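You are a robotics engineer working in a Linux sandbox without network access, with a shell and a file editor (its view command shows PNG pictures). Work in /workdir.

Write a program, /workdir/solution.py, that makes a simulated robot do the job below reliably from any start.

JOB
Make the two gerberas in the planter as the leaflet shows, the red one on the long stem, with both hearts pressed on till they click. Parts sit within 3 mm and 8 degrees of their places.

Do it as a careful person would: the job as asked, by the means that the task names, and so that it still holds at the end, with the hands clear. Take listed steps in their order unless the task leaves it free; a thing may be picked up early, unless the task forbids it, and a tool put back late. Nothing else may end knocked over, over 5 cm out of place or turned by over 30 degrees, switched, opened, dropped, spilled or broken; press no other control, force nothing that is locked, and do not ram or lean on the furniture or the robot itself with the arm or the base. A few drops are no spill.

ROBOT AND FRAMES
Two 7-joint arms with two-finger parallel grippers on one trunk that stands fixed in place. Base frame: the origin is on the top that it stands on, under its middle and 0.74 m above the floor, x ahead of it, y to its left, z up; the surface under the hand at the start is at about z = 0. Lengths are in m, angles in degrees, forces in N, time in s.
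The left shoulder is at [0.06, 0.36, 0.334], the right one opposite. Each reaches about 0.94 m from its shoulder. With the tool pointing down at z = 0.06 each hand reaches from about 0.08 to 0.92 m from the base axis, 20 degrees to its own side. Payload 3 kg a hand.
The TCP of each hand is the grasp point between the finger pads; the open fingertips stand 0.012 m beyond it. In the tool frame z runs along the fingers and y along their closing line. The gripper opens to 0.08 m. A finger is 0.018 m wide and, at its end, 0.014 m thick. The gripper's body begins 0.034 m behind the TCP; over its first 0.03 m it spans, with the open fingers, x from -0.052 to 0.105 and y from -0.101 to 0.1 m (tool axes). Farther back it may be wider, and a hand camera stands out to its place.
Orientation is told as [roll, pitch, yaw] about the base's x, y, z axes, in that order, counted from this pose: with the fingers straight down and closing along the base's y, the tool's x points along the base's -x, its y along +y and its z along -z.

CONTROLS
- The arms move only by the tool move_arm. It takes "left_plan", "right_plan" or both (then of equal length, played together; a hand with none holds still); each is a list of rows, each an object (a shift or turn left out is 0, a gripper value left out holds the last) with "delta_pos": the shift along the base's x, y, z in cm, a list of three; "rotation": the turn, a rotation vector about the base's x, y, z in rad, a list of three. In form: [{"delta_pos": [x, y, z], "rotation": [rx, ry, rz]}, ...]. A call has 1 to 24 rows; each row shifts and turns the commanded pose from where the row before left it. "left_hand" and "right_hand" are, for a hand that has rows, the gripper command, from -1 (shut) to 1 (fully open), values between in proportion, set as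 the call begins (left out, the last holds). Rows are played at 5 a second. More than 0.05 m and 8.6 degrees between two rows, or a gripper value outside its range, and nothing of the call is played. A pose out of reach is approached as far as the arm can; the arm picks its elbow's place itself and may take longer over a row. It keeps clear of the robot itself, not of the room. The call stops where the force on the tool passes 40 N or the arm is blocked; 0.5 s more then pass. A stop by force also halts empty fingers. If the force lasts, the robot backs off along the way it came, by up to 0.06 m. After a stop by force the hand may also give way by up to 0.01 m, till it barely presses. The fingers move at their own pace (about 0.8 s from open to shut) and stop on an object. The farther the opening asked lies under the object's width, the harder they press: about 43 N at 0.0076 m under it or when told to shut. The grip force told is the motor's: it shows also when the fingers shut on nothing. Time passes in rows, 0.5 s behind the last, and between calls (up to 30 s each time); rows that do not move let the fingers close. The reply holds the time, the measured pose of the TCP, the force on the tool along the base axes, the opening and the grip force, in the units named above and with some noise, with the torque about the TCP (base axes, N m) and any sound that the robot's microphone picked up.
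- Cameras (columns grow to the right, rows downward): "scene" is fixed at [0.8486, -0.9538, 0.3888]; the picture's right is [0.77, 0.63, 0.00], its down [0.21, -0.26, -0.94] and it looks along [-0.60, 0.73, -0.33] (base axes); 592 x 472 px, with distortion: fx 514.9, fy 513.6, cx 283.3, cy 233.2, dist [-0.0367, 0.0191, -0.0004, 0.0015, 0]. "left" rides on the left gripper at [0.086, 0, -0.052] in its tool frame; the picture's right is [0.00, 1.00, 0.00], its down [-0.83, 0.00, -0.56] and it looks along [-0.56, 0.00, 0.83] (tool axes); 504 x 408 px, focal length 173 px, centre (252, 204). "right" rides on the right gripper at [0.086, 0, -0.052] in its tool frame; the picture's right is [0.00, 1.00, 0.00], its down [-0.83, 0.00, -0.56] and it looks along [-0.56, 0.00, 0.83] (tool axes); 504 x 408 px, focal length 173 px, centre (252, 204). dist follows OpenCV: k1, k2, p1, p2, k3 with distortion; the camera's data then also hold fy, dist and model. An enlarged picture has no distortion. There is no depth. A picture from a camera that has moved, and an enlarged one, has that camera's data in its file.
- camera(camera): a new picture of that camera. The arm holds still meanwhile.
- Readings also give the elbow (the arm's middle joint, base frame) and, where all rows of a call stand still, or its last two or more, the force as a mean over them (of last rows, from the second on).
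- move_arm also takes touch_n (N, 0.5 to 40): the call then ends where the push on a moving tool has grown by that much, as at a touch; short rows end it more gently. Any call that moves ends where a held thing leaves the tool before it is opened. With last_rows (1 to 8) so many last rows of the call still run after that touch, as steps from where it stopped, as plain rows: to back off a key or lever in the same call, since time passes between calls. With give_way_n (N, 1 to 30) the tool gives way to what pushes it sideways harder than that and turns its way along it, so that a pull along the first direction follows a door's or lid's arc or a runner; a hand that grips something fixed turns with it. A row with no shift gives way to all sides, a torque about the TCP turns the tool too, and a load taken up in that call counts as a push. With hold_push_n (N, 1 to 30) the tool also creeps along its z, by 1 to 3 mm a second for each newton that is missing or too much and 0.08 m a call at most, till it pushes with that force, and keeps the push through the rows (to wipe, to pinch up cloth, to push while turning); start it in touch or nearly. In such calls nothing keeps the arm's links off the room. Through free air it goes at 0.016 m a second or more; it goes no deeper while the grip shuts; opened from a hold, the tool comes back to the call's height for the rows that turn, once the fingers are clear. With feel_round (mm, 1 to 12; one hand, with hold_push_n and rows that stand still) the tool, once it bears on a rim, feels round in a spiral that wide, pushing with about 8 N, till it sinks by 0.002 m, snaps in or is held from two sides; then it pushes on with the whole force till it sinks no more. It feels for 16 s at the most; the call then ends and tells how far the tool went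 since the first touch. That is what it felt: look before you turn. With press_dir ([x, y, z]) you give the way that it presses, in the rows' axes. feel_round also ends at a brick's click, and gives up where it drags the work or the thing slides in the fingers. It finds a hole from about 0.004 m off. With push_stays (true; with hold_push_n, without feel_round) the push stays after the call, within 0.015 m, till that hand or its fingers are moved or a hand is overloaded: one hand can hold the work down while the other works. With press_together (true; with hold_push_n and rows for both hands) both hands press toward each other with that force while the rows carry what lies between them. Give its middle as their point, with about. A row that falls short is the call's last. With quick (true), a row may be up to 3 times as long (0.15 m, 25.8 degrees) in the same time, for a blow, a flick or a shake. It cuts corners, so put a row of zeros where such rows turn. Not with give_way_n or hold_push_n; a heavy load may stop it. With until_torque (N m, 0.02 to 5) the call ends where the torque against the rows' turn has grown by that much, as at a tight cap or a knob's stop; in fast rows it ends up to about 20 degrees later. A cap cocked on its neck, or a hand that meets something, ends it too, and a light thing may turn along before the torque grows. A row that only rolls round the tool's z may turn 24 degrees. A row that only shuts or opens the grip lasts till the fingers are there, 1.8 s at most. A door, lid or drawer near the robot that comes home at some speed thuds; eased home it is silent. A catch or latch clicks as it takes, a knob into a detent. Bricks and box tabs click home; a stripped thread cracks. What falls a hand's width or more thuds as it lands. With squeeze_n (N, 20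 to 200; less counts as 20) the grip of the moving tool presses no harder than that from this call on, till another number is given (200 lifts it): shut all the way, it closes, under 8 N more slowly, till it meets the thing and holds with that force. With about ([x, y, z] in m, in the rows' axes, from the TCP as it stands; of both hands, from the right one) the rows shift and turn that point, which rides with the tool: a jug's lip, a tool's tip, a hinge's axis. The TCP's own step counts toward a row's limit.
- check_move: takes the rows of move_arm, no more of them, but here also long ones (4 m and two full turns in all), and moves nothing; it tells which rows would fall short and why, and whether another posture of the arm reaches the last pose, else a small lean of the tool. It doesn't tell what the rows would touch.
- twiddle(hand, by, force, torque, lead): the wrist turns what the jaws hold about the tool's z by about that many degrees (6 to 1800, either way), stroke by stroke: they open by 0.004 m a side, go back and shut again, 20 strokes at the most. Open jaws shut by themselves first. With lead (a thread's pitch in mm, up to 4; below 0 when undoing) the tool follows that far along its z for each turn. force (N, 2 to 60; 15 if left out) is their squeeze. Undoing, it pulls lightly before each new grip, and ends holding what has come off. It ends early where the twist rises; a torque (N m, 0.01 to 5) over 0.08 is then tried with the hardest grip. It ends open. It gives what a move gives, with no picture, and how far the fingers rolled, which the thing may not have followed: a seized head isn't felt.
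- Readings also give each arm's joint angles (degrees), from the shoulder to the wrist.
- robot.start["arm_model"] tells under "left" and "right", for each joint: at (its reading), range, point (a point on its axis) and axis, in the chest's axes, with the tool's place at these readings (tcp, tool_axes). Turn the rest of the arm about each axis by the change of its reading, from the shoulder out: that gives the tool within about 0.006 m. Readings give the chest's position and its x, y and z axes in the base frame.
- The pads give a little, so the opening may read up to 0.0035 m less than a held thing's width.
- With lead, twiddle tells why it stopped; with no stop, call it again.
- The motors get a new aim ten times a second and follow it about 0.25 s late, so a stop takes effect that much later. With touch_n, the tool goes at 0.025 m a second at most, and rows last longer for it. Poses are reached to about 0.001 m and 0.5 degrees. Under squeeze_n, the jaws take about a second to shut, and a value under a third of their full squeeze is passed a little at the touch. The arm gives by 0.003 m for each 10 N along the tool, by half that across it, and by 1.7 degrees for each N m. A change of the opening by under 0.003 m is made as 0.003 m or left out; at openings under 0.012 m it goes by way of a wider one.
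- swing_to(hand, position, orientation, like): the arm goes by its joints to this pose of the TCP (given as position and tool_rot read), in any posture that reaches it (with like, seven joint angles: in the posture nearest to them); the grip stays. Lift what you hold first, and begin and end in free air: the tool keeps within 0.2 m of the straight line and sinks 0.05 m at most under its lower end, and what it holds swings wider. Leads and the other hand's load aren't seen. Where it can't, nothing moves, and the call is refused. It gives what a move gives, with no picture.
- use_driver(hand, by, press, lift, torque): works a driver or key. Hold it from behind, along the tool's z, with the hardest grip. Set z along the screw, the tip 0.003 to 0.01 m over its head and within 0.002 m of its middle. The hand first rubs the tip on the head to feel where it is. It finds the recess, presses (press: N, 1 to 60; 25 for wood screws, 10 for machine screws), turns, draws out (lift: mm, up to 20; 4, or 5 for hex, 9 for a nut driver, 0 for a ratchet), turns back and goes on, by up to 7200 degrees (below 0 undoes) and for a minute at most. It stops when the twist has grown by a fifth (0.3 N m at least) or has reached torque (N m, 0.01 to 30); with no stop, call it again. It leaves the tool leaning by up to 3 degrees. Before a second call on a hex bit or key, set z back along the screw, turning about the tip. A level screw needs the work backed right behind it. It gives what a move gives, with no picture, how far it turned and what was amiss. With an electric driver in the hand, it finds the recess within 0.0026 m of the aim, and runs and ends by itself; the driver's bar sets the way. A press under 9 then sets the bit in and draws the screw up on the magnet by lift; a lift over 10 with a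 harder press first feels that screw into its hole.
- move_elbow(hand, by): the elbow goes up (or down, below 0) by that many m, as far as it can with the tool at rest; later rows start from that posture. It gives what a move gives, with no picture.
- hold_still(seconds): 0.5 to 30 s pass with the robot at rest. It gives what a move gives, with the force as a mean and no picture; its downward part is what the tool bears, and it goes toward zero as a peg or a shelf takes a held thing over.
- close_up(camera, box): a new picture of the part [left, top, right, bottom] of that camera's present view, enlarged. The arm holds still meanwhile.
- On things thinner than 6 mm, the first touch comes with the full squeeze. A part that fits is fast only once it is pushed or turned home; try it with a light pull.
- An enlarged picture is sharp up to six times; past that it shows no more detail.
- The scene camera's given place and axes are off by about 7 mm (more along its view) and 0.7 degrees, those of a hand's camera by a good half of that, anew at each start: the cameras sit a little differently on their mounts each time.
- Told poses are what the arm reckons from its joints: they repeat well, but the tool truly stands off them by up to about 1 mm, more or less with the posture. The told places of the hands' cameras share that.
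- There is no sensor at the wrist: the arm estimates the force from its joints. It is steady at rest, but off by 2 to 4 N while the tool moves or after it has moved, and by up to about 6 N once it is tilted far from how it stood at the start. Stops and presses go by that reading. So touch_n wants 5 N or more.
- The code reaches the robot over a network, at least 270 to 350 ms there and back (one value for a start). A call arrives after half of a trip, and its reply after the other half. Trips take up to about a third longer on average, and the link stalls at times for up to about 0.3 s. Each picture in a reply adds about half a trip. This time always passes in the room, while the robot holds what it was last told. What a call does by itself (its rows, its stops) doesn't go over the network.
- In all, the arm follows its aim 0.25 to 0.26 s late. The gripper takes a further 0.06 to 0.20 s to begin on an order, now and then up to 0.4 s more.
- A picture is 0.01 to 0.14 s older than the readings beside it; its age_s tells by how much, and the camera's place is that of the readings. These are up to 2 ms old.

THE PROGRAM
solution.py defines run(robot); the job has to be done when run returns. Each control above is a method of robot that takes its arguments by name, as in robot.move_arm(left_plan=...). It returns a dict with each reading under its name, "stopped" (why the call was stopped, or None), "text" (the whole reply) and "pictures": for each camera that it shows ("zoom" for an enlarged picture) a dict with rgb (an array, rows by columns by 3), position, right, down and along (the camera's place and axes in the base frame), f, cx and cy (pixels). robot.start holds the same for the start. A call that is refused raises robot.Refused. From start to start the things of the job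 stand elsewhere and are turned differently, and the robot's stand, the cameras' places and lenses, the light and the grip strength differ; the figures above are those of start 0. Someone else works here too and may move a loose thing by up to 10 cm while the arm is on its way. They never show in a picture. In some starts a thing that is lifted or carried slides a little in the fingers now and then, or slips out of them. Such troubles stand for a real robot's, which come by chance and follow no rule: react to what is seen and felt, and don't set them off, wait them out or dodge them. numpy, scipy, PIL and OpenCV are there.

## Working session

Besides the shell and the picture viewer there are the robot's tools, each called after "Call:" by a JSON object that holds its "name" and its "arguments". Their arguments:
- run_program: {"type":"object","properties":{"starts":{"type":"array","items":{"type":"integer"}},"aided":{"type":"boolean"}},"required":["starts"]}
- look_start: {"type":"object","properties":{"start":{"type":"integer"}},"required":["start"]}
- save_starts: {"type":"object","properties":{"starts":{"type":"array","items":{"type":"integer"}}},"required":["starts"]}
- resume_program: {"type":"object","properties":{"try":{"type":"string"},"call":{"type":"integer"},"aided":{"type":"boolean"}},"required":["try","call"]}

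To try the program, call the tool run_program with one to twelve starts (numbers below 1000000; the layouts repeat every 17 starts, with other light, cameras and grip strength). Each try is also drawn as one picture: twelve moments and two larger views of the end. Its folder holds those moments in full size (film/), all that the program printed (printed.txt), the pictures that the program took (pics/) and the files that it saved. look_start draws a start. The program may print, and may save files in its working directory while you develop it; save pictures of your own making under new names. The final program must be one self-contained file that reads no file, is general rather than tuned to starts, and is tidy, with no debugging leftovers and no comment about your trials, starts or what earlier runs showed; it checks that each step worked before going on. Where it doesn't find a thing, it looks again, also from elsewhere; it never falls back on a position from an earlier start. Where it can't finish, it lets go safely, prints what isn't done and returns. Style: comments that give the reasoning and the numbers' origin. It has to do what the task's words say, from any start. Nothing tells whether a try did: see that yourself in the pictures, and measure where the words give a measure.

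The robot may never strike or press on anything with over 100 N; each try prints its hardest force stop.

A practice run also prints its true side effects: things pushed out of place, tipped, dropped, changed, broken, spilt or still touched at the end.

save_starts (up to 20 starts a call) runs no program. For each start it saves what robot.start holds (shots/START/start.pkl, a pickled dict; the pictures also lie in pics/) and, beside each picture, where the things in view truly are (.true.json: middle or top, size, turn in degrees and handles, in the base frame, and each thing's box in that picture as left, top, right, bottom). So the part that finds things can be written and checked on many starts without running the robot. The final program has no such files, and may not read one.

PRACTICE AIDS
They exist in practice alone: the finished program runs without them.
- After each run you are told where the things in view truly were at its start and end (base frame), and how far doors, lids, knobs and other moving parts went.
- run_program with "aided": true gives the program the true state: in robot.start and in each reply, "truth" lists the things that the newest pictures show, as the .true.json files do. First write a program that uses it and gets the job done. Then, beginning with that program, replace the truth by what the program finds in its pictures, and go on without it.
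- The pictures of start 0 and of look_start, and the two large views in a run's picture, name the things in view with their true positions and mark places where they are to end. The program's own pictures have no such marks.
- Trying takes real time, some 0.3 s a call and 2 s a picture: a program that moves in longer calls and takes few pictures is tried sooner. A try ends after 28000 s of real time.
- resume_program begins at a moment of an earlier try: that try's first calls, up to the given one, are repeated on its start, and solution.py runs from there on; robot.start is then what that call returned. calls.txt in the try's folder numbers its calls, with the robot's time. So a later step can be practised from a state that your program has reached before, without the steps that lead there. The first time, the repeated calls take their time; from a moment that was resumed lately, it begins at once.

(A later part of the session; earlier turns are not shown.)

View /workdir/runs/046_start182/film.png

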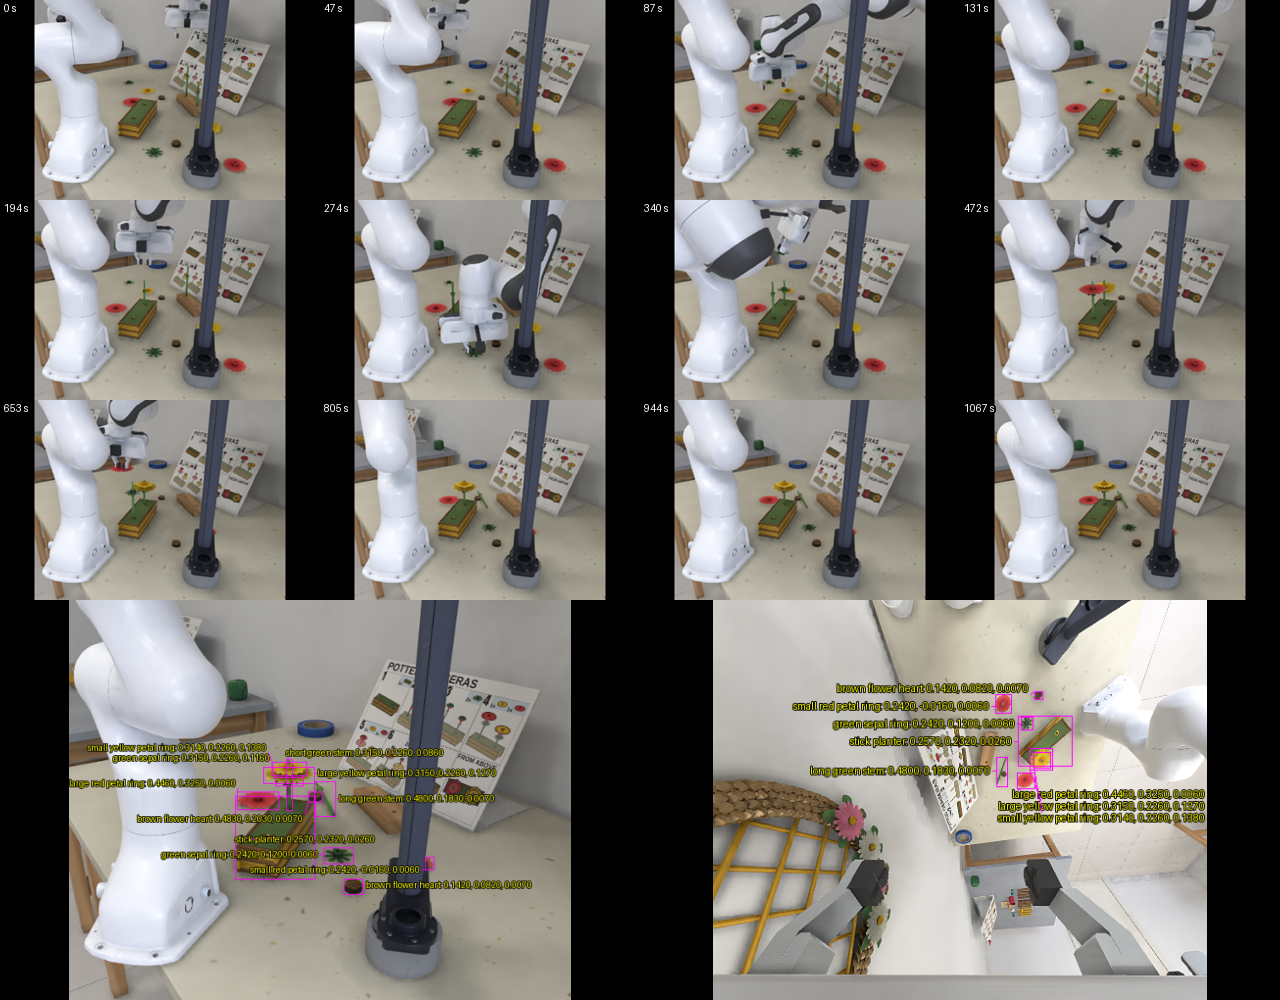

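```bash
cd /workdir && wc -l src/*.py && cat src/f_job.py
```

```text
   273 src/a_kin.py
   343 src/b_plan.py
   163 src/c_fit.py
   255 src/d_hand.py
   208 src/e_find.py
   148 src/e_find_z.py
   959 src/f_job.py
  2349 total


# ---------------------------------------------------------------- routes

# held: where the part is to lie in the tool's axes. direct: whether it can then go straight to its flower.
Grasp = namedtuple("Grasp", "worth hand held direct")
NO_WAY = -0.1           # a grasp is worth about its gap, and less than this only if there is no posture for it

PLACING_PITCHES = (0, 0.25, 0.5)            # a lowered camera would see the held part too flat
FETCHING_PITCHES = PLACING_PITCHES + (-0.18, -0.35, 0.68, 0.85)     # beyond these the hand meets the table

# A part that lies askew, or up on the planter, can also be taken with the tool leaning more.
LEANS = FETCHING_PITCHES + (-0.5, -0.65, -0.8, -0.95, 1.05, 1.25)
SHAFT_PITCHES = (-1.57, -1.75, -1.35, -2.05, -1.05, 1.57, 1.75, 1.35)       # for a lying stem, the best first


def camera_side(axes):
    return np.cross(UP, axes[..., 1])


def wrong_way(held):
    """Whether a part is held so that no pitch of the tool sets it on its foot."""
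    return abs(upright_pitch(held)) > (1 if held.kind in STEMS else np.pi / 2)


def pick_route(part, held, under=()):
    """First look, way in and grip; and a second look from where the camera is nearly above the part."""
    camera = np.linalg.norm(np.cross(CAMERA - held.point, held.axis))
    opening = min(held.width + 0.014 + 2 * abs(held.point[1]), JAWS)

    def places(axes):
        grip = part.point - axes @ held.point
        # A stem has to leave its hole, and a ring its pin, along the axis; both reach higher than 9 cm.
        away = part.axis if part.axis[2] > 0.7 and part.point[2] > 0.09 else -axes[..., 2]
        if held.width < JAWS:
            return [grip + distance * away for distance in (0.1, 0.06, 0.03, 0)]
        # The jaws come down where the ring is narrower than they are, and slide on to it.
        off = grip - part.point
        off = 0.014 * unit(off - part.axis * dot(off, part.axis)[..., None])
        return [grip + off + distance * away for distance in (0.1, 0.05, 0)] + [grip]

    def aside(axes):
        return places(axes)[-1] + 0.04 * UP - (camera - 0.025) * camera_side(axes)

    def near_edge(axes):
        return part.point - min(part.kind.height - 0.002, 0.02) * UP + part.kind.width / 2 * camera_side(axes)

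    # However the part lies, the hand has to come from above and keep its fingertips off the table.
    axes = tipped(part.axis) @ tool_axes(YAWS, upright_pitch(held))
    tips = places(axes)[-1][:, 2] + 0.012 * axes[:, 2, 2] - abs(axes[:, 2, :2]) @ [0.009, opening / 2 + 0.014]
    # The part may lie close to others without harm, as it only rises from among them.
    load = [(x, y, z, radius - 0.02) for x, y, z, radius in held.balls() if part.kind not in STEMS]
    scene = dict(load=load, skip=[part, *under], opening=opening)
    looks = (aside, near_edge) if part.stands() else ()
    return Route(axes[(axes[:, 2, 2] < -0.3) & (tips > 0.001)], places, scene, *looks)


def laying_route(held, spot):
    """The way down to a spot of the table, with the part as nearly upright as may be; or else lying flat."""
    pitch = upright_pitch(held)
    if held.kind in STEMS or wrong_way(held):
        pitch -= np.sign(pitch) * (np.pi / 2 if held.kind in STEMS else np.pi)
    pitch = np.clip(pitch, min(FETCHING_PITCHES), max(FETCHING_PITCHES))
    up = tool_axes(0, pitch)[2]
    lowest = min(held.point @ up, held.foot() @ up - held.kind.radius * np.linalg.norm(np.cross(held.axis, up)))

    def places(axes):
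        return [spot - level(axes @ held.middle()) + (height - lowest) * UP for height in (0.08, 0.01, 0)]

    return Route(tool_axes(YAWS, pitch), places, dict(load=held.balls(), opening=min(held.width + 0.014, JAWS)))


def passing_route(part, held, distances):
    """The way of either hand to a part that is passed from one to the other in free air."""
    def places(axes):
        return [part.point - axes @ held.point - distance * axes[..., 2] for distance in distances]

    return Route(tipped(part.axis) @ tool_axes(YAWS[::6], upright_pitch(held)), places, dict(opening=JAWS))


def place_route(held, mouth, depth, skip):
    """First look, way down and seat for a held part whose foot goes in at the mouth; and a second look."""
    camera = CAMERA - held.foot()
    above, beside = camera @ held.axis, np.linalg.norm(np.cross(camera, held.axis))

    def past_the_part(axes, height, least):
        back = ((held.kind.radius + 0.012) * (height + above) - beside * height) / above
        return mouth - axes @ held.foot() + height * UP - max(back, least) * camera_side(axes)

    def places(axes):
        first = past_the_part(axes, 0.04 if held.kind in STEMS else 0.09, 0)
        return [first] + [mouth - axes @ held.foot() + height * UP for height in (0.06, 0.01, -depth)]

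    def aside(axes):
        return past_the_part(axes, 0.03, beside - 0.025)

    scene = dict(load=held.balls(), skip=skip, opening=held.kind.width + 0.012)
    return Route(tool_axes(YAWS, upright_pitch(held)), places, scene, aside)


def ease(room, hand, route):
    """The gap with which a hand can follow a route; beyond 2 cm it makes no difference."""
    return min(max([way.gap for way in postures(room, hand, route)], default=-1), 0.02)


# ---------------------------------------------------------------- the two arms at the table

class Bench:
    """Getting about, and knowing where things are."""

    def __init__(self, robot):
        readings = {key: value for key, value in robot.start.items() if key.startswith(("left_", "right_"))}
        left, right = self.hands = [Hand(robot, name, readings) for name in ("left", "right")]
        left.other, right.other = right, left
        self.room = Room()
        self.flowers = ([], [])     # the parts fitted, from the stem up: yellow flower, red flower
        self.sockets = None
        self.table = None           # an outline within which there surely is table
        self.resting = set()
        self.charts = []            # the last views from above
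        self.lost_at = None         # where the working hand was when something last went missing

    def fitted(self):
        return self.flowers[0] + self.flowers[1]

    def loose(self, kind=None):
        return [part for part in self.room.parts if part not in self.fitted() and kind in (None, part.kind)]

    def wanted(self, kind):
        """How many parts of a kind must be lying about."""
        used = self.fitted() + [hand.held for hand in self.hands if hand.held]
        return sum(step.count(kind) for step in STEPS) - sum(part.kind is kind for part in used)

    def on_table(self, places):
        """How far places lie within the table's sure outline."""
        return np.array([cv2.pointPolygonTest(self.table, (x, y), True) for x, y, _ in places])

    def follow(self, hand, goals):
        """Swing to the first of some postures that has a free way; where the arm strays from it, find a new one."""
        for goal in goals:
            for _ in range(6):
                way = joint_path(self.room, hand, goal, load=hand.load())
                if way is None:
                    break
                self.resting.discard(hand)
                if hand.swing(way):
                    return True
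        return False

    def retreats(self, hand):
        """Postures above the flowers in which an arm leaves the other one room to turn."""
        q = high_stations(hand.arm, [hand.q[6]])
        return q[~in_its_sweep(hand, q) & (gaps(self.room, hand, q, load=hand.load(), other_q=hand.other.q) > AMPLE)]

    def withdraw(self, hand):
        if hand not in self.resting and in_its_sweep(hand, hand.q):
            q = self.retreats(hand)
            self.follow(hand, q[np.argsort(np.linalg.norm(q - hand.q, axis=1))][:3])

    def stand_back(self, hand):
        """Take a laden hand out of the other one's view of the planter; 0.15 m bares all that it can have been moved.
        The hand stays low and over the table, as its part may drop."""
        q = self.retreats(hand)
        (balls, radii, link), tcp = hand.arm.balls(q), hand.arm.frames(q)[6][0]
        off = to_rod(balls, self.room.planter[0], hand.other.tcp + hand.other.axes @ CAMERA, 0) - radii
        worth = np.minimum(off[:, link >= 2].min(-1), 0.15) + np.minimum(self.on_table(tcp), 0.05) - 0.2 * tcp[:, 2]
        self.follow(hand, q[np.argsort(-worth)][:3])

    def rest(self, hand, keep_clear):
        """Have an arm wait where it leaves the other one these postures."""
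        best = max([gap for _, gap in rest_postures(self.room, hand, keep_clear)[:1]], default=0)
        if hand not in self.resting or arms_apart(hand, hand.q, keep_clear).min() < min(best, 0.045) - 0.005:
            self.withdraw(hand.other)
            if self.follow(hand, [q for q, _ in rest_postures(self.room, hand, keep_clear)[:4]]):
                self.resting.add(hand)
        return hand in self.resting

    def travel(self, hand, q):
        """Bring a hand to the first of some postures, with the other arm out of the way of them all."""
        for _ in range(2):
            if self.rest(hand.other, q) and self.follow(hand, q[:1]):
                return
            self.rest(hand, hand.other.q[None])
        raise Trouble(f"no free way for the {hand.name} arm")

    def approach(self, hand, route):
        """Go to a route's first place in the best posture. Returns the tool's axes."""
        for _ in range(6):
            way = next(iter(postures(self.room, hand, route)), None)
            if way is None:
                break
            hand.bound_for = route.places(way.axes)[-1], way.axes
            try:
                self.travel(hand, way.q)
                if hand.can_go(*route.places(way.axes)[1:]):
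                    return way.axes
            except Slipped:
                raise
            except Trouble as trouble:
                print(trouble)
            hand.shun()
        raise Trouble(f"the {hand.name} hand has no room there")

    # ------------------------------------------------------------ looking round

    def survey(self):
        """Find the leaflet, which tells where the wall is; then all the rest; then set the cameras up."""
        views = {hand: [hand.seen_through(hand.lens)] for hand in self.hands}
        pairs = []
        for spin, lift in ((0, 0.1), (1.0, 0.08), (-2.0, -0.08)):
            for hand in self.hands:
                if spin:
                    hand.go(hand.tcp, turn(2, spin) @ hand.axes, wary=True)
                    views[hand].append(hand.look())
                hand.go(hand.tcp + lift * (UP + 0.5 * unit(level(hand.arm.shoulder - hand.tcp))))
                views[hand].append(hand.look())
                pairs.append(views[hand][-2:])
            self.room.leaflet = find_leaflet(pairs)
            if self.room.leaflet:
                break
        else:
            raise Trouble("the leaflet was not found")
        # Until the things are found, keep above the tallest of them.
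        self.room.floor = LONG_STEM.height + 0.02
        for _ in range(3):
            overviews = self.take_stock()
            self.room.floor = 0.0
            for hand in [hand for hand in self.hands if not hand.calibrated]:
                try:
                    self.calibrate(hand)
                except Trouble as trouble:
                    print(trouble)
                # Once its camera is set up, the pictures that a hand has taken place everything to about 2 mm.
                for view in views[hand] + [view for seer, view in overviews if seer is hand]:
                    view.eye, view.axes = hand.seated(view.eye, view.axes)
            if all(hand.calibrated for hand in self.hands):
                break
        pairs += [(views[hand][-1], view) for hand, view in overviews]
        self.room.leaflet = find_leaflet(pairs) or self.room.leaflet
        self.sockets = self.room.planter = self.room.block = None
        self.read([view for _, view in overviews], [Part(part.kind, part.point, sure=False) for part in self.loose()])
        if self.sockets is None:
            self.take_stock()
        # Nothing has fallen yet, so every part faces up.
        for part in self.room.parts:
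            part.sure = True
        middle, back, half = self.room.leaflet
        self.table = cv2.convexHull(np.float32([place[:2] for place in (
            [part.point for part in self.room.parts] + [hand.arm.shoulder for hand in self.hands]
            + [middle + side * half * np.cross(UP, back) for side in (-1, 1)])]))

    def take_stock(self):
        """Look down from high above, from more and more places until nothing is missing."""
        self.lost_at = min((hand.tcp for hand in self.hands), key=lambda tcp: tcp[2])
        places, overviews, before = GRID[::10, ::10].reshape(-1, 3), [], self.loose()
        places = places[work_area(self.room, places) & (places[:, 0] > 0) & (abs(places[:, 1]) < 0.65)]
        for inward in (0.7, 0.1, 1.3):
            for hand in self.hands:
                self.withdraw(hand)
            free = [hand for hand in self.hands if not hand.held]
            for hand in free:
                side = np.sign(hand.arm.shoulder[1])
                goals = [held_high(-side * (inward + more)) for more in (0, 0.2, -0.2, 0.5, -0.5)]
                if self.follow(hand, [q for q in goals if gaps(self.room, hand, q, other_q=hand.other.q) > AMPLE]):
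                    self.resting.add(hand)
                if hand.other.held:
                    self.stand_back(hand.other)
            overviews += [(hand, hand.look_closely(places)) for hand in free if hand in self.resting]
            if overviews and self.read([view for _, view in overviews], before):
                break
        if self.sockets is None:
            raise Trouble("the planter was not found")
        return overviews

    def read(self, views, before):
        """Place all things by some views, given the parts that lay about before. Tells whether all were found."""
        room, before = self.room, list(before)
        self.charts = charts = [Chart(view, room) for view in views]
        complete = self.find_planter(charts)
        if self.sockets is None:
            return False
        room.parts = self.fitted()
        for chart in charts:
            chart.cover(box_corners(room.planter, PLANTER + [0.008, 0.008, 0]))
        block = find_box(charts, "wood", 0.02, BLOCK[:2], room.block)
        if block:
            room.block = (block[0] + BLOCK[2] * UP, block[1])
            room.parts += find_stems(charts, room.block, [kind for kind in STEMS if self.wanted(kind)])
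            for chart in charts:
                chart.cover(box_corners(room.block, BLOCK + [0.008, 0.008, 0]))
        if self.table is not None:
            # A part is moved by 0.1 m at most, or falls near the hand; what shows farther off is something else.
< truncated lines 302-669 >
... feel_for(self, hand, part, held):
        """Close the fingers where a part has its seat, and tell whether it is there. A heart is then pressed home."""
        grip, there = part.point + HEART_TRAVEL * (part.kind is HEART) * UP - hand.axes @ held.point, False
        hand.go(grip + 0.04 * UP)
        try:
            hand.go(grip, wary=True)
            hand.grip(0)
            there = hand.holds(part.kind.width)
            if there and part.kind is HEART:
                hand.held = held
                self.press_home(hand, part.point)
        except Trouble as trouble:
            print(trouble)
        hand.let_go(part.kind.width + 0.012)
        hand.rise(0.09)
        return there

    def place(self, hand, flower, route):
        """Fit the held part, and see that it sits. One that slips out over its flower may well drop on to its seat."""
        kind, held = hand.held.kind, as_gripped(hand.held.kind, upright_pitch(hand.held))
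        hand.sounds, slipped = "", False
        try:
            self.thread(hand, flower, route)
        except Slipped as slip:
            if apart(hand.tcp, self.sockets[flower]) > 0.1:
                raise
            print(slip)
            slipped = True
        hand.let_go(route.scene["opening"])
        hand.rise(0.09)
        mouth, depth, skip = self.destination(kind, flower, self.room)
        part = Part(kind, mouth + (kind.height - depth) * UP)
        if slipped:
            self.approach(hand, place_route(held, mouth, depth, skip))
        if not self.shows(hand, part, flower) or slipped and not self.feel_for(hand, part, held):
            raise Slipped(f"the {kind.name} is not on its seat")
        self.flowers[flower].append(part)
        self.room.parts.append(part)
        if kind is HEART and not hand.clicked():
            self.undone.append(f"no click was heard from the {COLOURS[flower]} flower's heart")
            self.feel_for(hand, part, held)
            if not hand.clicked():
                # The robot's guard may have cut the press short, so it is tried in another posture as well.
                hand.shun()
                self.approach(hand, place_route(held, mouth, depth, skip + [part]))
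                self.feel_for(hand, part, held)
            if hand.clicked():
                self.undone.pop()

    def free_spot(self, hand):
        """A bare place on the table that this hand reaches, and from which its part can go straight to its flower."""
        room, kind = self.in_bloom(), hand.held.kind
        flower = next(k for k in (0, 1) if kind in [step[k] for step in STEPS[len(self.flowers[k]):]])
        room.parts += self.loose(SHORT_STEM) + self.loose(LONG_STEM)
        grid = GRID[::17, ::17].reshape(-1, 3)
        grid = grid[self.on_table(grid) > 0.02]
        plinths = [to_plinth(grid, either.arm.shoulder) for either in self.hands]
        free = np.minimum.reduce([room.distance(grid + 0.01 * UP), *plinths])
        target = self.destination(kind, flower, room)
        placing = place_route(as_gripped(kind, 0), *target)
        placer = max(self.hands, key=lambda either: ease(room, either, placing) + 0.002 * (either is hand))
        # Room of more than 8 cm is no better; then the nearer place wins, unless the arms have to fold up tight there.
        worth = (np.minimum(free - kind.radius, 0.08) - 0.05 * (apart(grid, hand.tcp) + apart(grid, target[0]))
                 + 0.3 * np.minimum(grid[:, 0], 0.22))
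        best, spot = SCANT, None
        for i in np.argsort(-worth):
            if best < 0.02 and free[i] > kind.radius + 0.015:
                gap = ease(room, placer, pick_route(Part(kind, grid[i] + kind.height * UP), as_gripped(kind, 0)))
                if gap > best:
                    gap = min(gap, ease(self.room, hand, laying_route(hand.held, grid[i])))
                if gap > best:
                    best, spot = gap, grid[i]
        if spot is None:
            raise Trouble(f"no place to lay the {kind.name} down")
        return spot

    def lay_down(self, hand):
        """Put the held part on a free spot of the table."""
        kind, route = hand.held.kind, laying_route(hand.held, self.free_spot(hand))
        axes = self.approach(hand, route)
        first, near, _ = route.places(axes)
        hand.go(near, axes, wary=True)
        hand.push(-0.015 * UP, 6)
        hand.go(hand.tcp)
        part = hand.carried()
        if kind not in STEMS:
            part = Part(kind, level(part.middle()) + kind.height * UP)
        part.sure = kind not in STEMS and hand.carried().axis[2] > 0.98
        self.room.parts.append(part)
        hand.let_go(route.scene["opening"])
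        hand.go(first)

    def meeting(self, giver, held):
        """Postures for the two hands, facing each other with their fingers crosswise, to pass a part; or None."""
        def fingerless(hand, q):
            middles, radii, link = hand.arm.balls(q)
            return middles[link < 7], radii[link < 7]

        taker, best, found = giver.other, 0.012, None
        toward = unit(taker.arm.shoulder - giver.arm.shoulder)
        for x, z in ((0.4, 0.45), (0.3, 0.6), (0.3, 0.42), (0.42, 0.6), (0.22, 0.7), (0.33, 0.75), (0.2, 0.55)):
            for lean in ((0, 0, 0), (0, 0, 0.7), (0.6, 0, 0), (-0.6, 0, 0), (0, 0, -0.5), (0, 0, 1.7), (0, 0, -1.7)):
                part = Part(held.kind, (x, 0, z), unit(toward + lean))
                ours, theirs = (postures(self.room, hand, passing_route(part, grip, distances))
                                for hand, grip, distances in ((giver, giver.held, [0]), (taker, held, [0.1, 0.05, 0])))
                pairs = [(one, two) for one in ours for two in theirs
                         if abs(one.axes[:, 1] @ two.axes[:, 1]) < 0.1 or held.kind in STEMS]
                for one, two in sorted(pairs, key=lambda pair: -pair[0].worth - pair[1].worth)[:40]:
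                    between = between_balls(*fingerless(giver, one.q[0]), *fingerless(taker, two.q[-1]))
                    gap = min(one.gap, two.gap, between.min())
                    if gap > best:
                        best, found = gap, (one, two)
                if best > 0.025:
                    return found
        return found

    def hand_over(self, giver):
        """Pass a part that is held the wrong way up to the other hand, top first. Tells whether it could."""
        taker, kind = giver.other, giver.held.kind
        # The two arms' reckonings differ by up to 2 mm, so the part is taken like a fallen one.
        held = by_the_hub(kind, 0)
        # A giver that leans by over 40 degrees is in the way.
        ways = self.meeting(giver, held) if kind in STEMS or abs(upright_pitch(giver.held)) > 2.4 else None
        if ways is None:
            return False
        taker.grip(kind.width + 0.014)
        self.travel(giver, ways[0].q)
        axes = ways[1].axes
        giver.go(giver.arm.frames(ways[0].q[0])[6][0], ways[0].axes)
        if not self.follow(taker, ways[1].q[:1]):
            raise Trouble(f"no free way for the {taker.name} arm")
        grip = giver.carried().point - axes @ held.point
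        try:
            taker.go(grip - 0.025 * axes[:, 2], axes)
            taker.go(grip, wary=True)
            taker.grip(0)
            if not taker.holds(kind.width):
                raise Trouble(f"the {taker.name} hand missed the {kind.name}")
            giver.let_go(min(giver.held.width + 0.02, JAWS))
            taker.held, taker.askew = held, True
        finally:
            if not taker.held:
                taker.grip(kind.width + 0.014)
            taker.go(grip - (0.14 if kind in STEMS else 0.1) * axes[:, 2])
        return True

    def put_back(self, hand):
        """Stand the held stem in its hole in the block again."""
        kind = hand.held.kind
        route = place_route(hand.held, self.holes[kind], BLOCK[2], [self.room.block])
        axes = self.approach(hand, route)
        hand.go(route.places(axes)[-2], axes, wary=True)
        hand.push(-(BLOCK[2] + 0.013) * UP, 6)
        hand.go(hand.tcp)
        self.room.parts.append(Part(kind, level(hand.carried().point) + kind.height * UP))
        hand.let_go(route.scene["opening"])
        hand.rise(0.09)

    def set_aside(self, hand):
        """Be rid of a part that can't be fitted as it is held, so that it can be taken anew."""
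        held = hand.held
        if wrong_way(held) and self.hand_over(hand):
            if held.kind in STEMS:
                hand.other.remeasure()
            else:
                self.lay_down(hand.other)
        elif held.kind in self.holes and not wrong_way(held):
            self.put_back(hand)
        else:
            self.lay_down(hand)

    def in_the_way(self, part):
        """The first of the fewest fitted parts that have to come off for a hand to get at a loose one,
        and a grasp for it; or None. A heart that has clicked stays on."""
        choose = self.choose if part.stands() else self.choose_fallen
        tops = [[flower[k:] for k in range(len(flower) + 1)] if len(flower) < len(STEPS) else [[]]
                for flower in self.flowers]
        for off in sorted((yellow + red for yellow, red in product(*tops)), key=len)[1:]:
            if choose(self.room.without(off), part).worth > SCANT:
                top = off[-1]
                grasps = [Grasp(ease(self.room, hand, pick_route(top, held, self.supports(top))) - 0.008 * pitch,
                                hand, held, False)
                          for pitch in PLACING_PITCHES for held in [as_gripped(top.kind, pitch)] for hand in self.hands]
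                return top, max(grasps, key=lambda grasp: grasp.worth)
        return None

    def awkward(self):
        """A part that has to be moved before the work goes on, and a grasp for it; or None."""
        blocked = []
        # A fallen part may lie on others, so it comes first.
        for part in sorted(self.loose(), key=lambda part: -part.middle()[2]):
            if not part.stands():
                grasp = self.choose_fallen(self.room, part)
                if grasp.worth > NO_WAY:
                    return part, grasp
                blocked.append(part)
        # So do those that the standing flowers would make harder to get at.
        # With under 3 mm to spare a grasp may well fail, so there any chance is taken while it lasts.
        for part in self.loose():
            if part.kind not in STEMS and part.stands() and part not in self.handy:
                later = self.choose(self.in_bloom(), part).worth
                if later < 0.008:
                    grasp = self.choose(self.room, part)
                    if grasp.worth > (later + 0.004 if later > 0.003 else NO_WAY):
                        return part, grasp
                (self.handy if later > NO_WAY else blocked).append(part)
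        return next(filter(None, map(self.in_the_way, blocked)), None)

    def advance(self, kind, flower):
        """One move towards fitting the next part of a flower."""
        hand = next((hand for hand in self.hands if hand.held), None)
        if hand is None:
            self.account_for_parts()
            options = [(part, self.choose(self.room, part, flower)) for part in self.loose(kind) if part.stands()]
            best = max(options, key=lambda option: option[1].worth + 0.1 * option[1].direct, default=(None, None))
            part, grasp = self.awkward() or best
            if part is None:
                raise Impasse(f"the {kind.name} lies where no hand can take it")
            self.pick(part, grasp)
            hand = grasp.hand
            if not grasp.direct:
                return self.set_aside(hand)
        # Beyond these pitches the camera would see too little. A stem's lean can be measured, a ring's can't.
        upright = (-0.3 if kind in STEMS else -0.1) < upright_pitch(hand.held) < 0.8
        if hand.held.kind is kind and upright and (kind in STEMS or not hand.askew):
            route = place_route(hand.held, *self.destination(kind, flower, self.room))
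            if ease(self.room, hand, route) > 0:
                return self.place(hand, flower, route)
        self.set_aside(hand)

    def fit(self, count):
        """Keep at it until so many parts are fitted, looking round anew whenever something has got lost."""
        lost, troubles = False, []
        for _ in range(40):
            flower = int(len(self.flowers[1]) < len(self.flowers[0]))
            kind = STEPS[len(self.flowers[flower])][flower]
            try:
                if lost:
                    self.take_stock()
                lost = False
                self.advance(kind, flower)
            except Trouble as trouble:
                print(trouble)
                troubles.append(type(trouble))
                lost, self.handy = lost or isinstance(trouble, Lost), []
                # A slip is no fault of the posture.
                for hand in self.hands if not isinstance(trouble, Slipped) else ():
                    hand.shun()
            if len(self.fitted()) == count:
                for hand in self.hands:
                    hand.shunned, hand.bound_for = [], None
                return
            if len(troubles) == 12 or troubles.count(Impasse) == 3:
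                break
        raise Trouble(f"the {kind.name} could not be fitted")

    def work(self):
        self.survey()
        for count in range(2 * len(STEPS)):
            self.fit(count + 1)

    def leave(self):
        """Put down what is still held, and raise both arms clear of the work."""
        for hand in sorted(self.hands, key=lambda hand: not hand.held):
            try:
                if hand.held:
                    hand.shunned = []
                    self.set_aside(hand)
            except Trouble as trouble:
                print(trouble)
            try:
                if hand.held:
                    # With no better place, it is let go straight below, where it first touches.
                    hand.push(-hand.carried().foot()[2] * UP, 6)
                    hand.go(hand.tcp)
                    hand.let_go(0.05)
                    hand.rise(0.06)
                if self.room.leaflet:
                    self.rest(hand, hand.other.q[None])
            except Trouble as trouble:
                print(trouble)

    def report(self):
        undone = list(self.undone)
        for flower, parts in enumerate(self.flowers):
            missing = [step[flower].name for step in STEPS[len(parts):]]
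            if missing:
                undone.append(f"the {COLOURS[flower]} flower lacks its " + ", ".join(missing))
        print("Not done: " + "; ".join(undone) if undone else "Both gerberas are made.")


def run(robot):
    job = Job(robot)
    # Whatever ends the work, the hands still let go and clear off.
    for stage in (job.work, job.leave):
        try:
            stage()
        except Exception as trouble:
            print(trouble)
    job.report()
```

```bash
cd /workdir && sed -n 300,672p src/f_job.py
```

```text
            for chart in charts:
                for part in room.parts:
                    chart.cover(part.corners())
            room.parts += find_discs(charts, kind, self.wanted(kind))
        complete &= room.block is not None and all(len(self.loose(kind)) == self.wanted(kind) for kind in KINDS)
        # From above, a ring that is upside down looks the same; what was known of it holds only if it has not moved.
        for part in self.loose():
            same = [old for old in before
                    if old.kind is part.kind and old.sure and apart(old.middle(), part.middle()) < 0.006]
            part.sure = part.kind in STEMS
            if same:
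                room.parts[room.parts.index(part)] = same[0]
                before.remove(same[0])
        for old in before:
            if len(self.loose(old.kind)) < self.wanted(old.kind):
                room.parts.append(Part(old.kind, old.point, old.axis, sure=False))
        return complete

    def find_planter(self, charts):
        """Place the sockets and the flowers in them: by the felt, or by the large rings once these hide it."""
        heads = [(flower[2], find_discs(charts, flower[2].kind, 1, flower[2].foot()[2]))
                 for flower in self.flowers if len(flower) > 2]
        if heads:
            shifts = [level(found[0].point - ring.point) for ring, found in heads if found]
            if not shifts:
                return False
            sockets = [self.sockets[0] + shifts[0], self.sockets[1] + shifts[-1]]
        else:
            box = find_box(charts, "green", PLANTER[2], FELT, self.room.planter)
            if box is None:
                return False
            # The planter is the same from both sides; seen from the robot, the red flower is to be on the left.
            to_red = np.cross(UP, box[0]) if self.sockets is None else self.sockets[1] - self.sockets[0]
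            half = SOCKET_PITCH / 2 * heading(box[1]) * np.sign(heading(box[1]) @ to_red)
            sockets = [box[0] + side * half + PLANTER[2] * UP for side in (-1, 1)]
        # What has been measured from close by is better than this, unless the planter has moved.
        if self.sockets is None or apart(np.array(sockets), self.sockets).max() > 0.008:
            for socket, flower in zip(sockets, self.flowers):
                for part in flower:
                    part.point = level(socket) + part.point[2] * UP
            x, y, _ = sockets[1] - sockets[0]
            self.sockets, self.room.planter = sockets, (np.mean(sockets, axis=0), np.arctan2(y, x))
        return True

    def calibrate(self, hand):
        """Find how the camera sits on the hand (off by some 4 mm and 0.4 degrees), from views of a hub.

        Turning the wrist shows the shift; views from several places with the same turn show the tilt."""
        def stations(ring, lift):
            offsets = ((0, 0, -0.23), (0.05, 0.06, -0.15), (0, 0, -0.07), (-0.07, 0, -0.07), (-0.04, -0.06, -0.15))
            return Route(tool_axes(YAWS), lambda axes: [ring.point + axes @ offset + lift * UP for offset in offsets],
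                         dict(opening=JAWS))

        # Any hub will do that faces up: on the table, or else on a flower.
        rings = [part for part in self.room.parts if part.kind not in STEMS + (HEART,)
                 and not any(part in flower[:-1] for flower in self.flowers)]
        options = [(way.worth - 0.15 * lift - 0.05 * (ring not in self.loose()), way, ring, lift)
                   for ring in rings for lift in (0, 0.05, 0.11)
                   for way in postures(self.room, hand, stations(ring, lift))[:1]]
        if not options:
            raise Trouble(f"no ring for setting up the {hand.name} camera")
        _, way, ring, lift = max(options, key=lambda option: option[0])
        hand.shunned.append(hand.arm.frames(way.q[-1])[6])
        rolls = np.tile(way.q[0], (24, 1))
        rolls[:, 6] = np.linspace(hand.arm.low[6] + 0.1, hand.arm.high[6] - 0.1, 24)
        rolls = rolls[gaps(self.room, hand, rolls, opening=JAWS) > 0.02]
        rolls = [rolls[np.argmax(np.cos(rolls[:, 6] - way.q[0, 6] - by))] for by in (2.1, -2.1) if len(rolls)]
        sightings = []
        for k, q in enumerate(rolls + list(way.q)):
            if k <= len(rolls):
                self.travel(hand, np.vstack([q, way.q]))
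            else:
                hand.go(hand.arm.frames(q)[6][0])
            view = hand.look_at(ring.point, 0.04)
            # Along its view the camera may be three times as far off, and the hub then looks too large or too small.
            places = ring.point + np.linspace(-0.016, 0.016, 9)[:, None] * unit(ring.point - view.eye)
            ray, match = max((HUB_OUTLINE.sight(view, place, UP, 0.025) for place in places), key=lambda seen: seen[1])
            if match < 0.4:
                raise Lost(f"the {ring.kind.name} is not where it was")
            sightings.append((view.eye, view.axes, ray @ view.axes))

        def misses(x):
            seat = Rotation.from_rotvec(x[3:6]).as_matrix()
            return np.ravel([np.cross(axes @ seat @ ray, x[6:] - eye - axes @ x[:3]) for eye, axes, ray in sightings])

        def misfit(x):
            # The scales are the doubts: of a sighting, of the seat as the robot's data give it, of the arm's height.
            return np.r_[misses(x) / 0.0002, x[:3] / [0.003, 0.003, 0.006], x[3:6] / 0.005,
                         (x[8] - ring.point[2]) / 0.0005]

        fit = least_squares(misfit, np.r_[np.zeros(6), ring.point], x_scale=0.001)
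        if abs(misses(fit.x)).max() > 0.0007:
            raise Lost(f"the views for setting up the {hand.name} camera disagree")
        hand.mount, hand.calibrated, hand.shunned = fit.x[:6], True, []

    def measure(self, hand, route, axes, outline, point, name):
        """Where a thing is, from the route's first look and, if there is room, from the second."""
        aside = route.aside(axes)
        q, free = hand.arm.track(hand.q, np.linspace(hand.tcp, aside, 4) - hand.tcp)
        gap = gaps(self.room, hand, q, other_q=hand.other.q, low=True, **route.scene).min()
        clear = free.min() > PLAY and gap > 0.008
        eyes, rays, height = [], [], point[2]
        for reach in (0.015, 0.004):
            view = hand.look_at(point, reach + 0.025)
            ray, match = outline.sight(view, point, UP, reach)
            if match < 0.35:
                raise Lost(f"the {name} is not where it was")
            eyes, rays = eyes + [view.eye], rays + [ray]
            point, miss = meeting_point(eyes, rays, height, 0.0007)
            if len(rays) == 2 or not clear or not hand.can_go(aside):
                break
            hand.go(aside, wary=True)
        # The tool's readings alone make them miss by up to 0.9 mm.
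        if miss > 0.0012:
            raise Lost(f"two views of the {name} disagree")
        return point

    def viewpoints(self, hand, place):
        """Three postures from which the camera sees a place plainly and from well apart, and what they are worth."""
        def station(out, above):
            offset = [out, 0, -above] - CAMERA
            return Route(tool_axes(YAWS[::3]), lambda axes: [place + axes @ offset], dict(opening=JAWS))

        ways = [way for offset in ((0.13, 0.25), (0.2, 0.22), (0.15, 0.35), (0.03, 0.33))
                for way in postures(self.room, hand, station(*offset))]
        if not ways:
            return 0, []
        eyes = np.array([hand.arm.frames(way.q[0])[6][0] + way.axes @ CAMERA for way in ways])
        patch = place + 0.005 * UP + 0.015 * circle(5)
        lines = patch[:, None] + (eyes[:, None] - patch)[:, :, None] * np.linspace(0.02, 0.7, 50)[:, None]
        plain = (self.room.distance(lines).min(-1) > 0.002).mean(-1)
        worth, sights, chosen = 1 + plain + 15 * np.array([way.worth for way in ways]), unit(eyes - place), []
        for _ in range(3):
            best = worth.argmax()
            chosen.append((worth[best], ways[best].q))
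            worth = worth * np.minimum(np.linalg.norm(sights - sights[best], axis=1) / 0.7, 1)
        return sum(worth for worth, _ in chosen), [q for _, q in chosen]

    def look_round(self, place, reach):
        """Enlarged views of all within reach of a place, from three sides."""
        options = {hand: self.viewpoints(hand, place) for hand in self.hands}
        hand = max(self.hands, key=lambda hand: options[hand][0] + 0.1 * (hand not in self.resting) + hand.calibrated)
        stations, views = options[hand][1], []
        hand.grip(JAWS)
        for q in sorted(stations, key=lambda q: q[0, 6]):
            try:
                self.travel(hand, q)
                views.append(hand.look_at(place, reach))
            except Trouble as trouble:
                print(trouble)
        return views

    def examine(self, kind, place):
        """Find how a part lies near a place, if it is there; one that shows far out or faintly gets a second look."""
        for reach in (0.05, 0.015):
            views = self.look_round(place, reach + max(kind.radius, kind.height / 2))
            if len(views) < 2:
                return
            score, part = Search(views, kind, self.room).best(place, reach)
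            if score < 0.9:
                return
            if score > 1.3 and apart(part.middle(), place) < 0.03:
                break
            place = part.middle()
        # Green on green, a part on the felt has only its edges and its pattern to show.
        if score > (0.9 if kind.colour == "green" and self.room.ground(place) == PLANTER[2] else 1.15):
            self.room.parts.append(part)

    def account_for_parts(self):
        """Look closely at the parts that have moved, and for those that are missing."""
        for part in self.loose():
            if not part.sure:
                self.room.parts.remove(part)
                self.examine(part.kind, part.middle())
        for kind in KINDS:
            if len(self.loose(kind)) < self.wanted(kind):
                for place in hiding_places(self.charts, kind, self.room, self.lost_at):
                    if len(self.loose(kind)) < self.wanted(kind):
                        self.examine(kind, place)
            if len(self.loose(kind)) < self.wanted(kind):
                raise Impasse(f"the {kind.name} was not found")


# ---------------------------------------------------------------- the job

class Job(Bench):
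    """Taking the parts and fitting them."""

    def __init__(self, robot):
        super().__init__(robot)
        self.holes = {}             # where each stem stood in the block
        self.handy = []             # loose parts that can stay where they are while the flowers grow
        self.undone = []

    def destination(self, kind, flower, room):
        """Where a part's foot goes in, how deep, and what it is meant to touch there."""
        if kind in STEMS:
            return self.sockets[flower], SOCKET_DEPTH, [room.planter]
        tip = self.sockets[flower] + (STEMS[flower].height - SOCKET_DEPTH) * UP
        rings = [step[flower] for step in STEPS].index(kind) - 1
        own = [part for part in room.parts if apart(part.point, tip) < 0.01]
        if self.flowers[flower]:
            tip = self.flowers[flower][0].point
        return tip, PIN - rings * SEPAL.height, own

    def in_bloom(self):
        """The room as it will be with both flowers standing."""
        room = self.room.without(self.fitted() + self.loose(SHORT_STEM) + self.loose(LONG_STEM))
        for socket, stem in zip(self.sockets, STEMS):
            tip = socket + (stem.height - SOCKET_DEPTH) * UP
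            room.parts += [Part(stem, tip), Part(LARGE_RED, tip - 0.019 * UP), Part(SMALL_RED, tip - 0.008 * UP)]
        return room

    def supports(self, part):
        """The planter or the block, if a part lies on top of it; for a fitted part, what it is fitted to."""
        for flower in self.flowers:
            if part in flower:
                return flower + [self.room.planter] * (part.kind in STEMS)
        return [box for box in (self.room.planter, self.room.block) if box and part.middle()[2] > box[0][2]
                and part.kind not in STEMS and abs(part.axis[2]) > 0.97]

    def choose(self, room, part, flower=None):
        """The best grasp with which the part goes straight to its flower; else one to fetch it to a better place."""
        direct, fetch, placing = [], [], []
        for shift in (0, 0.021, -0.021):
            for pitch in FETCHING_PITCHES:
                for hand in self.hands:
                    # An upright tool grips best, and a hand that is at work already saves a change of arms.
                    cost = 0.008 * abs(pitch) + 0.15 * abs(shift) + 0.0005 * (hand in self.resting)
                    held = as_gripped(part.kind, pitch, shift)
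                    taking = ease(room, hand, pick_route(part, held))
                    fetch.append(Grasp(taking - cost, hand, held, False))
                    if flower is not None and pitch in PLACING_PITCHES and not shift:
                        fitting = ease(room, hand, place_route(held, *self.destination(part.kind, flower, room)))
                        direct.append(Grasp(min(taking, fitting) - cost, hand, held, True))
                        placing.append(fitting - cost)
                if max(grasp.worth for grasp in direct or fetch) > 0.018 - 0.008 * abs(pitch):
                    break
            if part.kind in STEMS or max(grasp.worth for grasp in fetch) > 0.012:
                break
        if part.kind not in STEMS and max(grasp.worth for grasp in fetch) < 0.004:
            fetch += [Grasp(ease(room, hand, pick_route(part, held)) - 0.005, hand, held, False)
                      for held in by_the_corners(part.kind) for hand in self.hands]
        best, fetch = (max(grasps, key=lambda grasp: grasp.worth) for grasps in (direct or fetch, fetch))
        return best if part.kind in STEMS or best.worth > min(fetch.worth, max(placing, default=1)) - 0.005 else fetch

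    def choose_fallen(self, room, part):
        """The best grasp for a part that lies anyhow. The less the tool leans, the surer its grip;
        and a part that is taken from its top needn't be turned over."""
        kind = part.kind
        if kind not in STEMS:
            grips = [(0.003 * abs(lean) + cost, grip(kind, lean))
                     for lean in LEANS for cost, grip in ((0, by_the_hub), (0.002, upside_down))]
        else:
            grips = [(0.0003 * rank, by_the_shaft(kind, pitch)) for rank, pitch in enumerate(SHAFT_PITCHES)]
            grips += [(0.003 * abs(pitch), as_gripped(kind, pitch)) for pitch in FETCHING_PITCHES if part.axis[2] > 0.7]
        routes = [(cost, held, pick_route(part, held, self.supports(part))) for cost, held in grips]
        return max((Grasp(min(ease(room, hand, route), 0.01) - cost, hand, held, False)
                    for cost, held, route in routes for hand in self.hands), key=lambda grasp: grasp.worth)

    def pick(self, part, grasp):
        hand, kind, route = grasp.hand, part.kind, pick_route(part, grasp.held, self.supports(part))
        if not hand.calibrated:
            self.calibrate(hand)
        hand.grip(route.scene["opening"])
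        axes = self.approach(hand, route)
        # A fallen part has just been measured from three sides, and is taken as it was found.
        if part.stands():
            part.point = self.measure(hand, route, axes, outline_of(kind), part.point, kind.name)
        first, _, near, grip = route.places(axes)
        try:
            hand.go(near, axes, wary=True)
            # The fingertips may just meet the petals, so the last 2 mm are a slow move of their own.
            hand.go(grip + 0.002 * unit(near - grip), wary=True)
            hand.settle(grip)
            self.close_on(hand, part, grasp.held.width)
        except Trouble as trouble:
            part.sure = False
            hand.grip(route.scene["opening"])
            hand.go(hand.tcp + first - grip)
            raise Lost(str(trouble)) from None
        for parts in (self.room.parts, *self.flowers):
            if part in parts:
                parts.remove(part)
        if kind in STEMS and part.stands():
            self.holes[kind] = level(part.point) + BLOCK[2] * UP
        hand.go(first)
        if kind in STEMS and not wrong_way(hand.held):
            hand.remeasure()

    @staticmethod
    def close_on(hand, part, width):
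        """Close the fingers on a part, watching how it shifts. Where that can't be seen, it counts as held askew."""
        held = Part(part.kind, (part.point - hand.tcp) @ hand.axes, part.axis @ hand.axes)
        before = hand.sighted(held, held.axis) if part.stands() else None
        hand.grip(0)
        if hand.opening < 0.75 * width - 0.002:
            raise Trouble(f"the fingers missed the {part.kind.name}")
        # Seen this flat, an outline's small errors count for more; they drop out of the part's later shifts.
        hand.bias = held.point - (before or held).point
        held.point[1], held.width = 0, hand.opening
        after = before and np.linalg.norm(hand.bias) < 0.004 and hand.holds(width) and hand.sighted(held, held.axis)
        if after:
            held.point = after.point + hand.bias
        hand.held, hand.askew = held, not after

    def lower(self, hand, mouth, depth):
        """Thread the held part and bring it to bear on its seat."""
        kind, foot = hand.held.kind, hand.held.foot()
        # The chamfers catch it from 1.9 mm off; where it lands on the rim, a step to each side is tried.
        for along, beside in ((0, 0), (0.002, 0), (-0.002, 0), (0, 0.002), (0, -0.002)):
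            hand.settle(mouth + 0.003 * UP + along * camera_side(hand.axes) + beside * hand.axes[:, 1], foot)
            # Heights are known to about 2 mm, and the arm gives by 2 mm under a few newtons.
            bears = hand.push(-(0.007 + depth) * UP, 7) or hand.push(-0.003 * UP, 7)
            short = hand.carried().foot()[2] - mouth[2] + depth
            if short < depth - 0.0035:
                break
            hand.rise(0.005)
        if bears and short < (HEART_TRAVEL + 0.0015 if kind is HEART else 0.004):
            return
        hand.rise(depth - short + 0.03)
        if not bears:
            raise Lost(f"there was nothing under the {kind.name}")
        hand.askew = True
        raise Trouble(f"the {kind.name} stopped {1000 * short:.0f} mm short of its seat")

    def press_home(self, hand, mouth):
        """Press the held heart down, in steps of some 7 N, until it clicks. That takes under 20 N."""
        start = hand.force[2]
        while not hand.clicked() and hand.force[2] - start < 26 and hand.strain[2] > -0.02:
            if hand.push(level(mouth - hand.carried().foot()) - 0.004 * UP, 15) and not hand.strain.any():
                break
        hand.rise(0.0005)

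    def thread(self, hand, flower, route):
        """Carry the held part to its flower and put it on its seat."""
        kind, fitted = hand.held.kind, self.flowers[flower]
        mouth, depth, _ = self.destination(kind, flower, self.room)
        axes = self.approach(hand, route)
        if kind in STEMS:
            mouth = self.sockets[flower] = self.measure(hand, route, axes, SOCKET_OUTLINE, mouth, "socket")
        else:
            mouth = fitted[0].point = self.measure(hand, route, axes, pin_outline(len(fitted) - 1), mouth, "stem's tip")
        hand.go(mouth + 0.03 * UP - axes @ hand.held.foot(), axes)
        hand.remeasure()
        if abs(upright_pitch(hand.held) - np.arcsin(axes[2, 0])) > np.radians(2):
            raise Trouble(f"the {kind.name} has swung in the fingers")
        self.lower(hand, mouth, depth)
        if kind is HEART:
            self.press_home(hand, mouth)
        # The stem has 1 degree of play in its socket and stays as it is left, so it is set upright again.
        hand.go(hand.tcp + level(mouth - hand.carried().foot()))

    def shows(self, hand, part, flower):
        """Whether a flower looks as it should with this part on it. The ring below may pass for a missing one."""
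        fitted = self.flowers[flower]
        tip, view = (fitted + [part])[0].point, hand.look_at(part.point, 0.035)
        outline, point = (HEART_OUTLINE, part.point) if part.kind is HEART else (pin_outline(len(fitted)), tip)
        return outline.sight(view, point, UP, 0.005)[1] > 0.3

    def feel_for(self, hand, part, held):
        """Close the fingers where a part has its seat, and tell whether it is there. A heart is then pressed home."""
        grip, there = part.point + HEART_TRAVEL * (part.kind is HEART) * UP - hand.axes @ held.point, False
        hand.go(grip + 0.04 * UP)
        try:
            hand.go(grip, wary=True)
            hand.grip(0)
            there = hand.holds(part.kind.width)
            if there and part.kind is HEART:
                hand.held = held
                self.press_home(hand, part.point)
        except Trouble as trouble:
            print(trouble)
```

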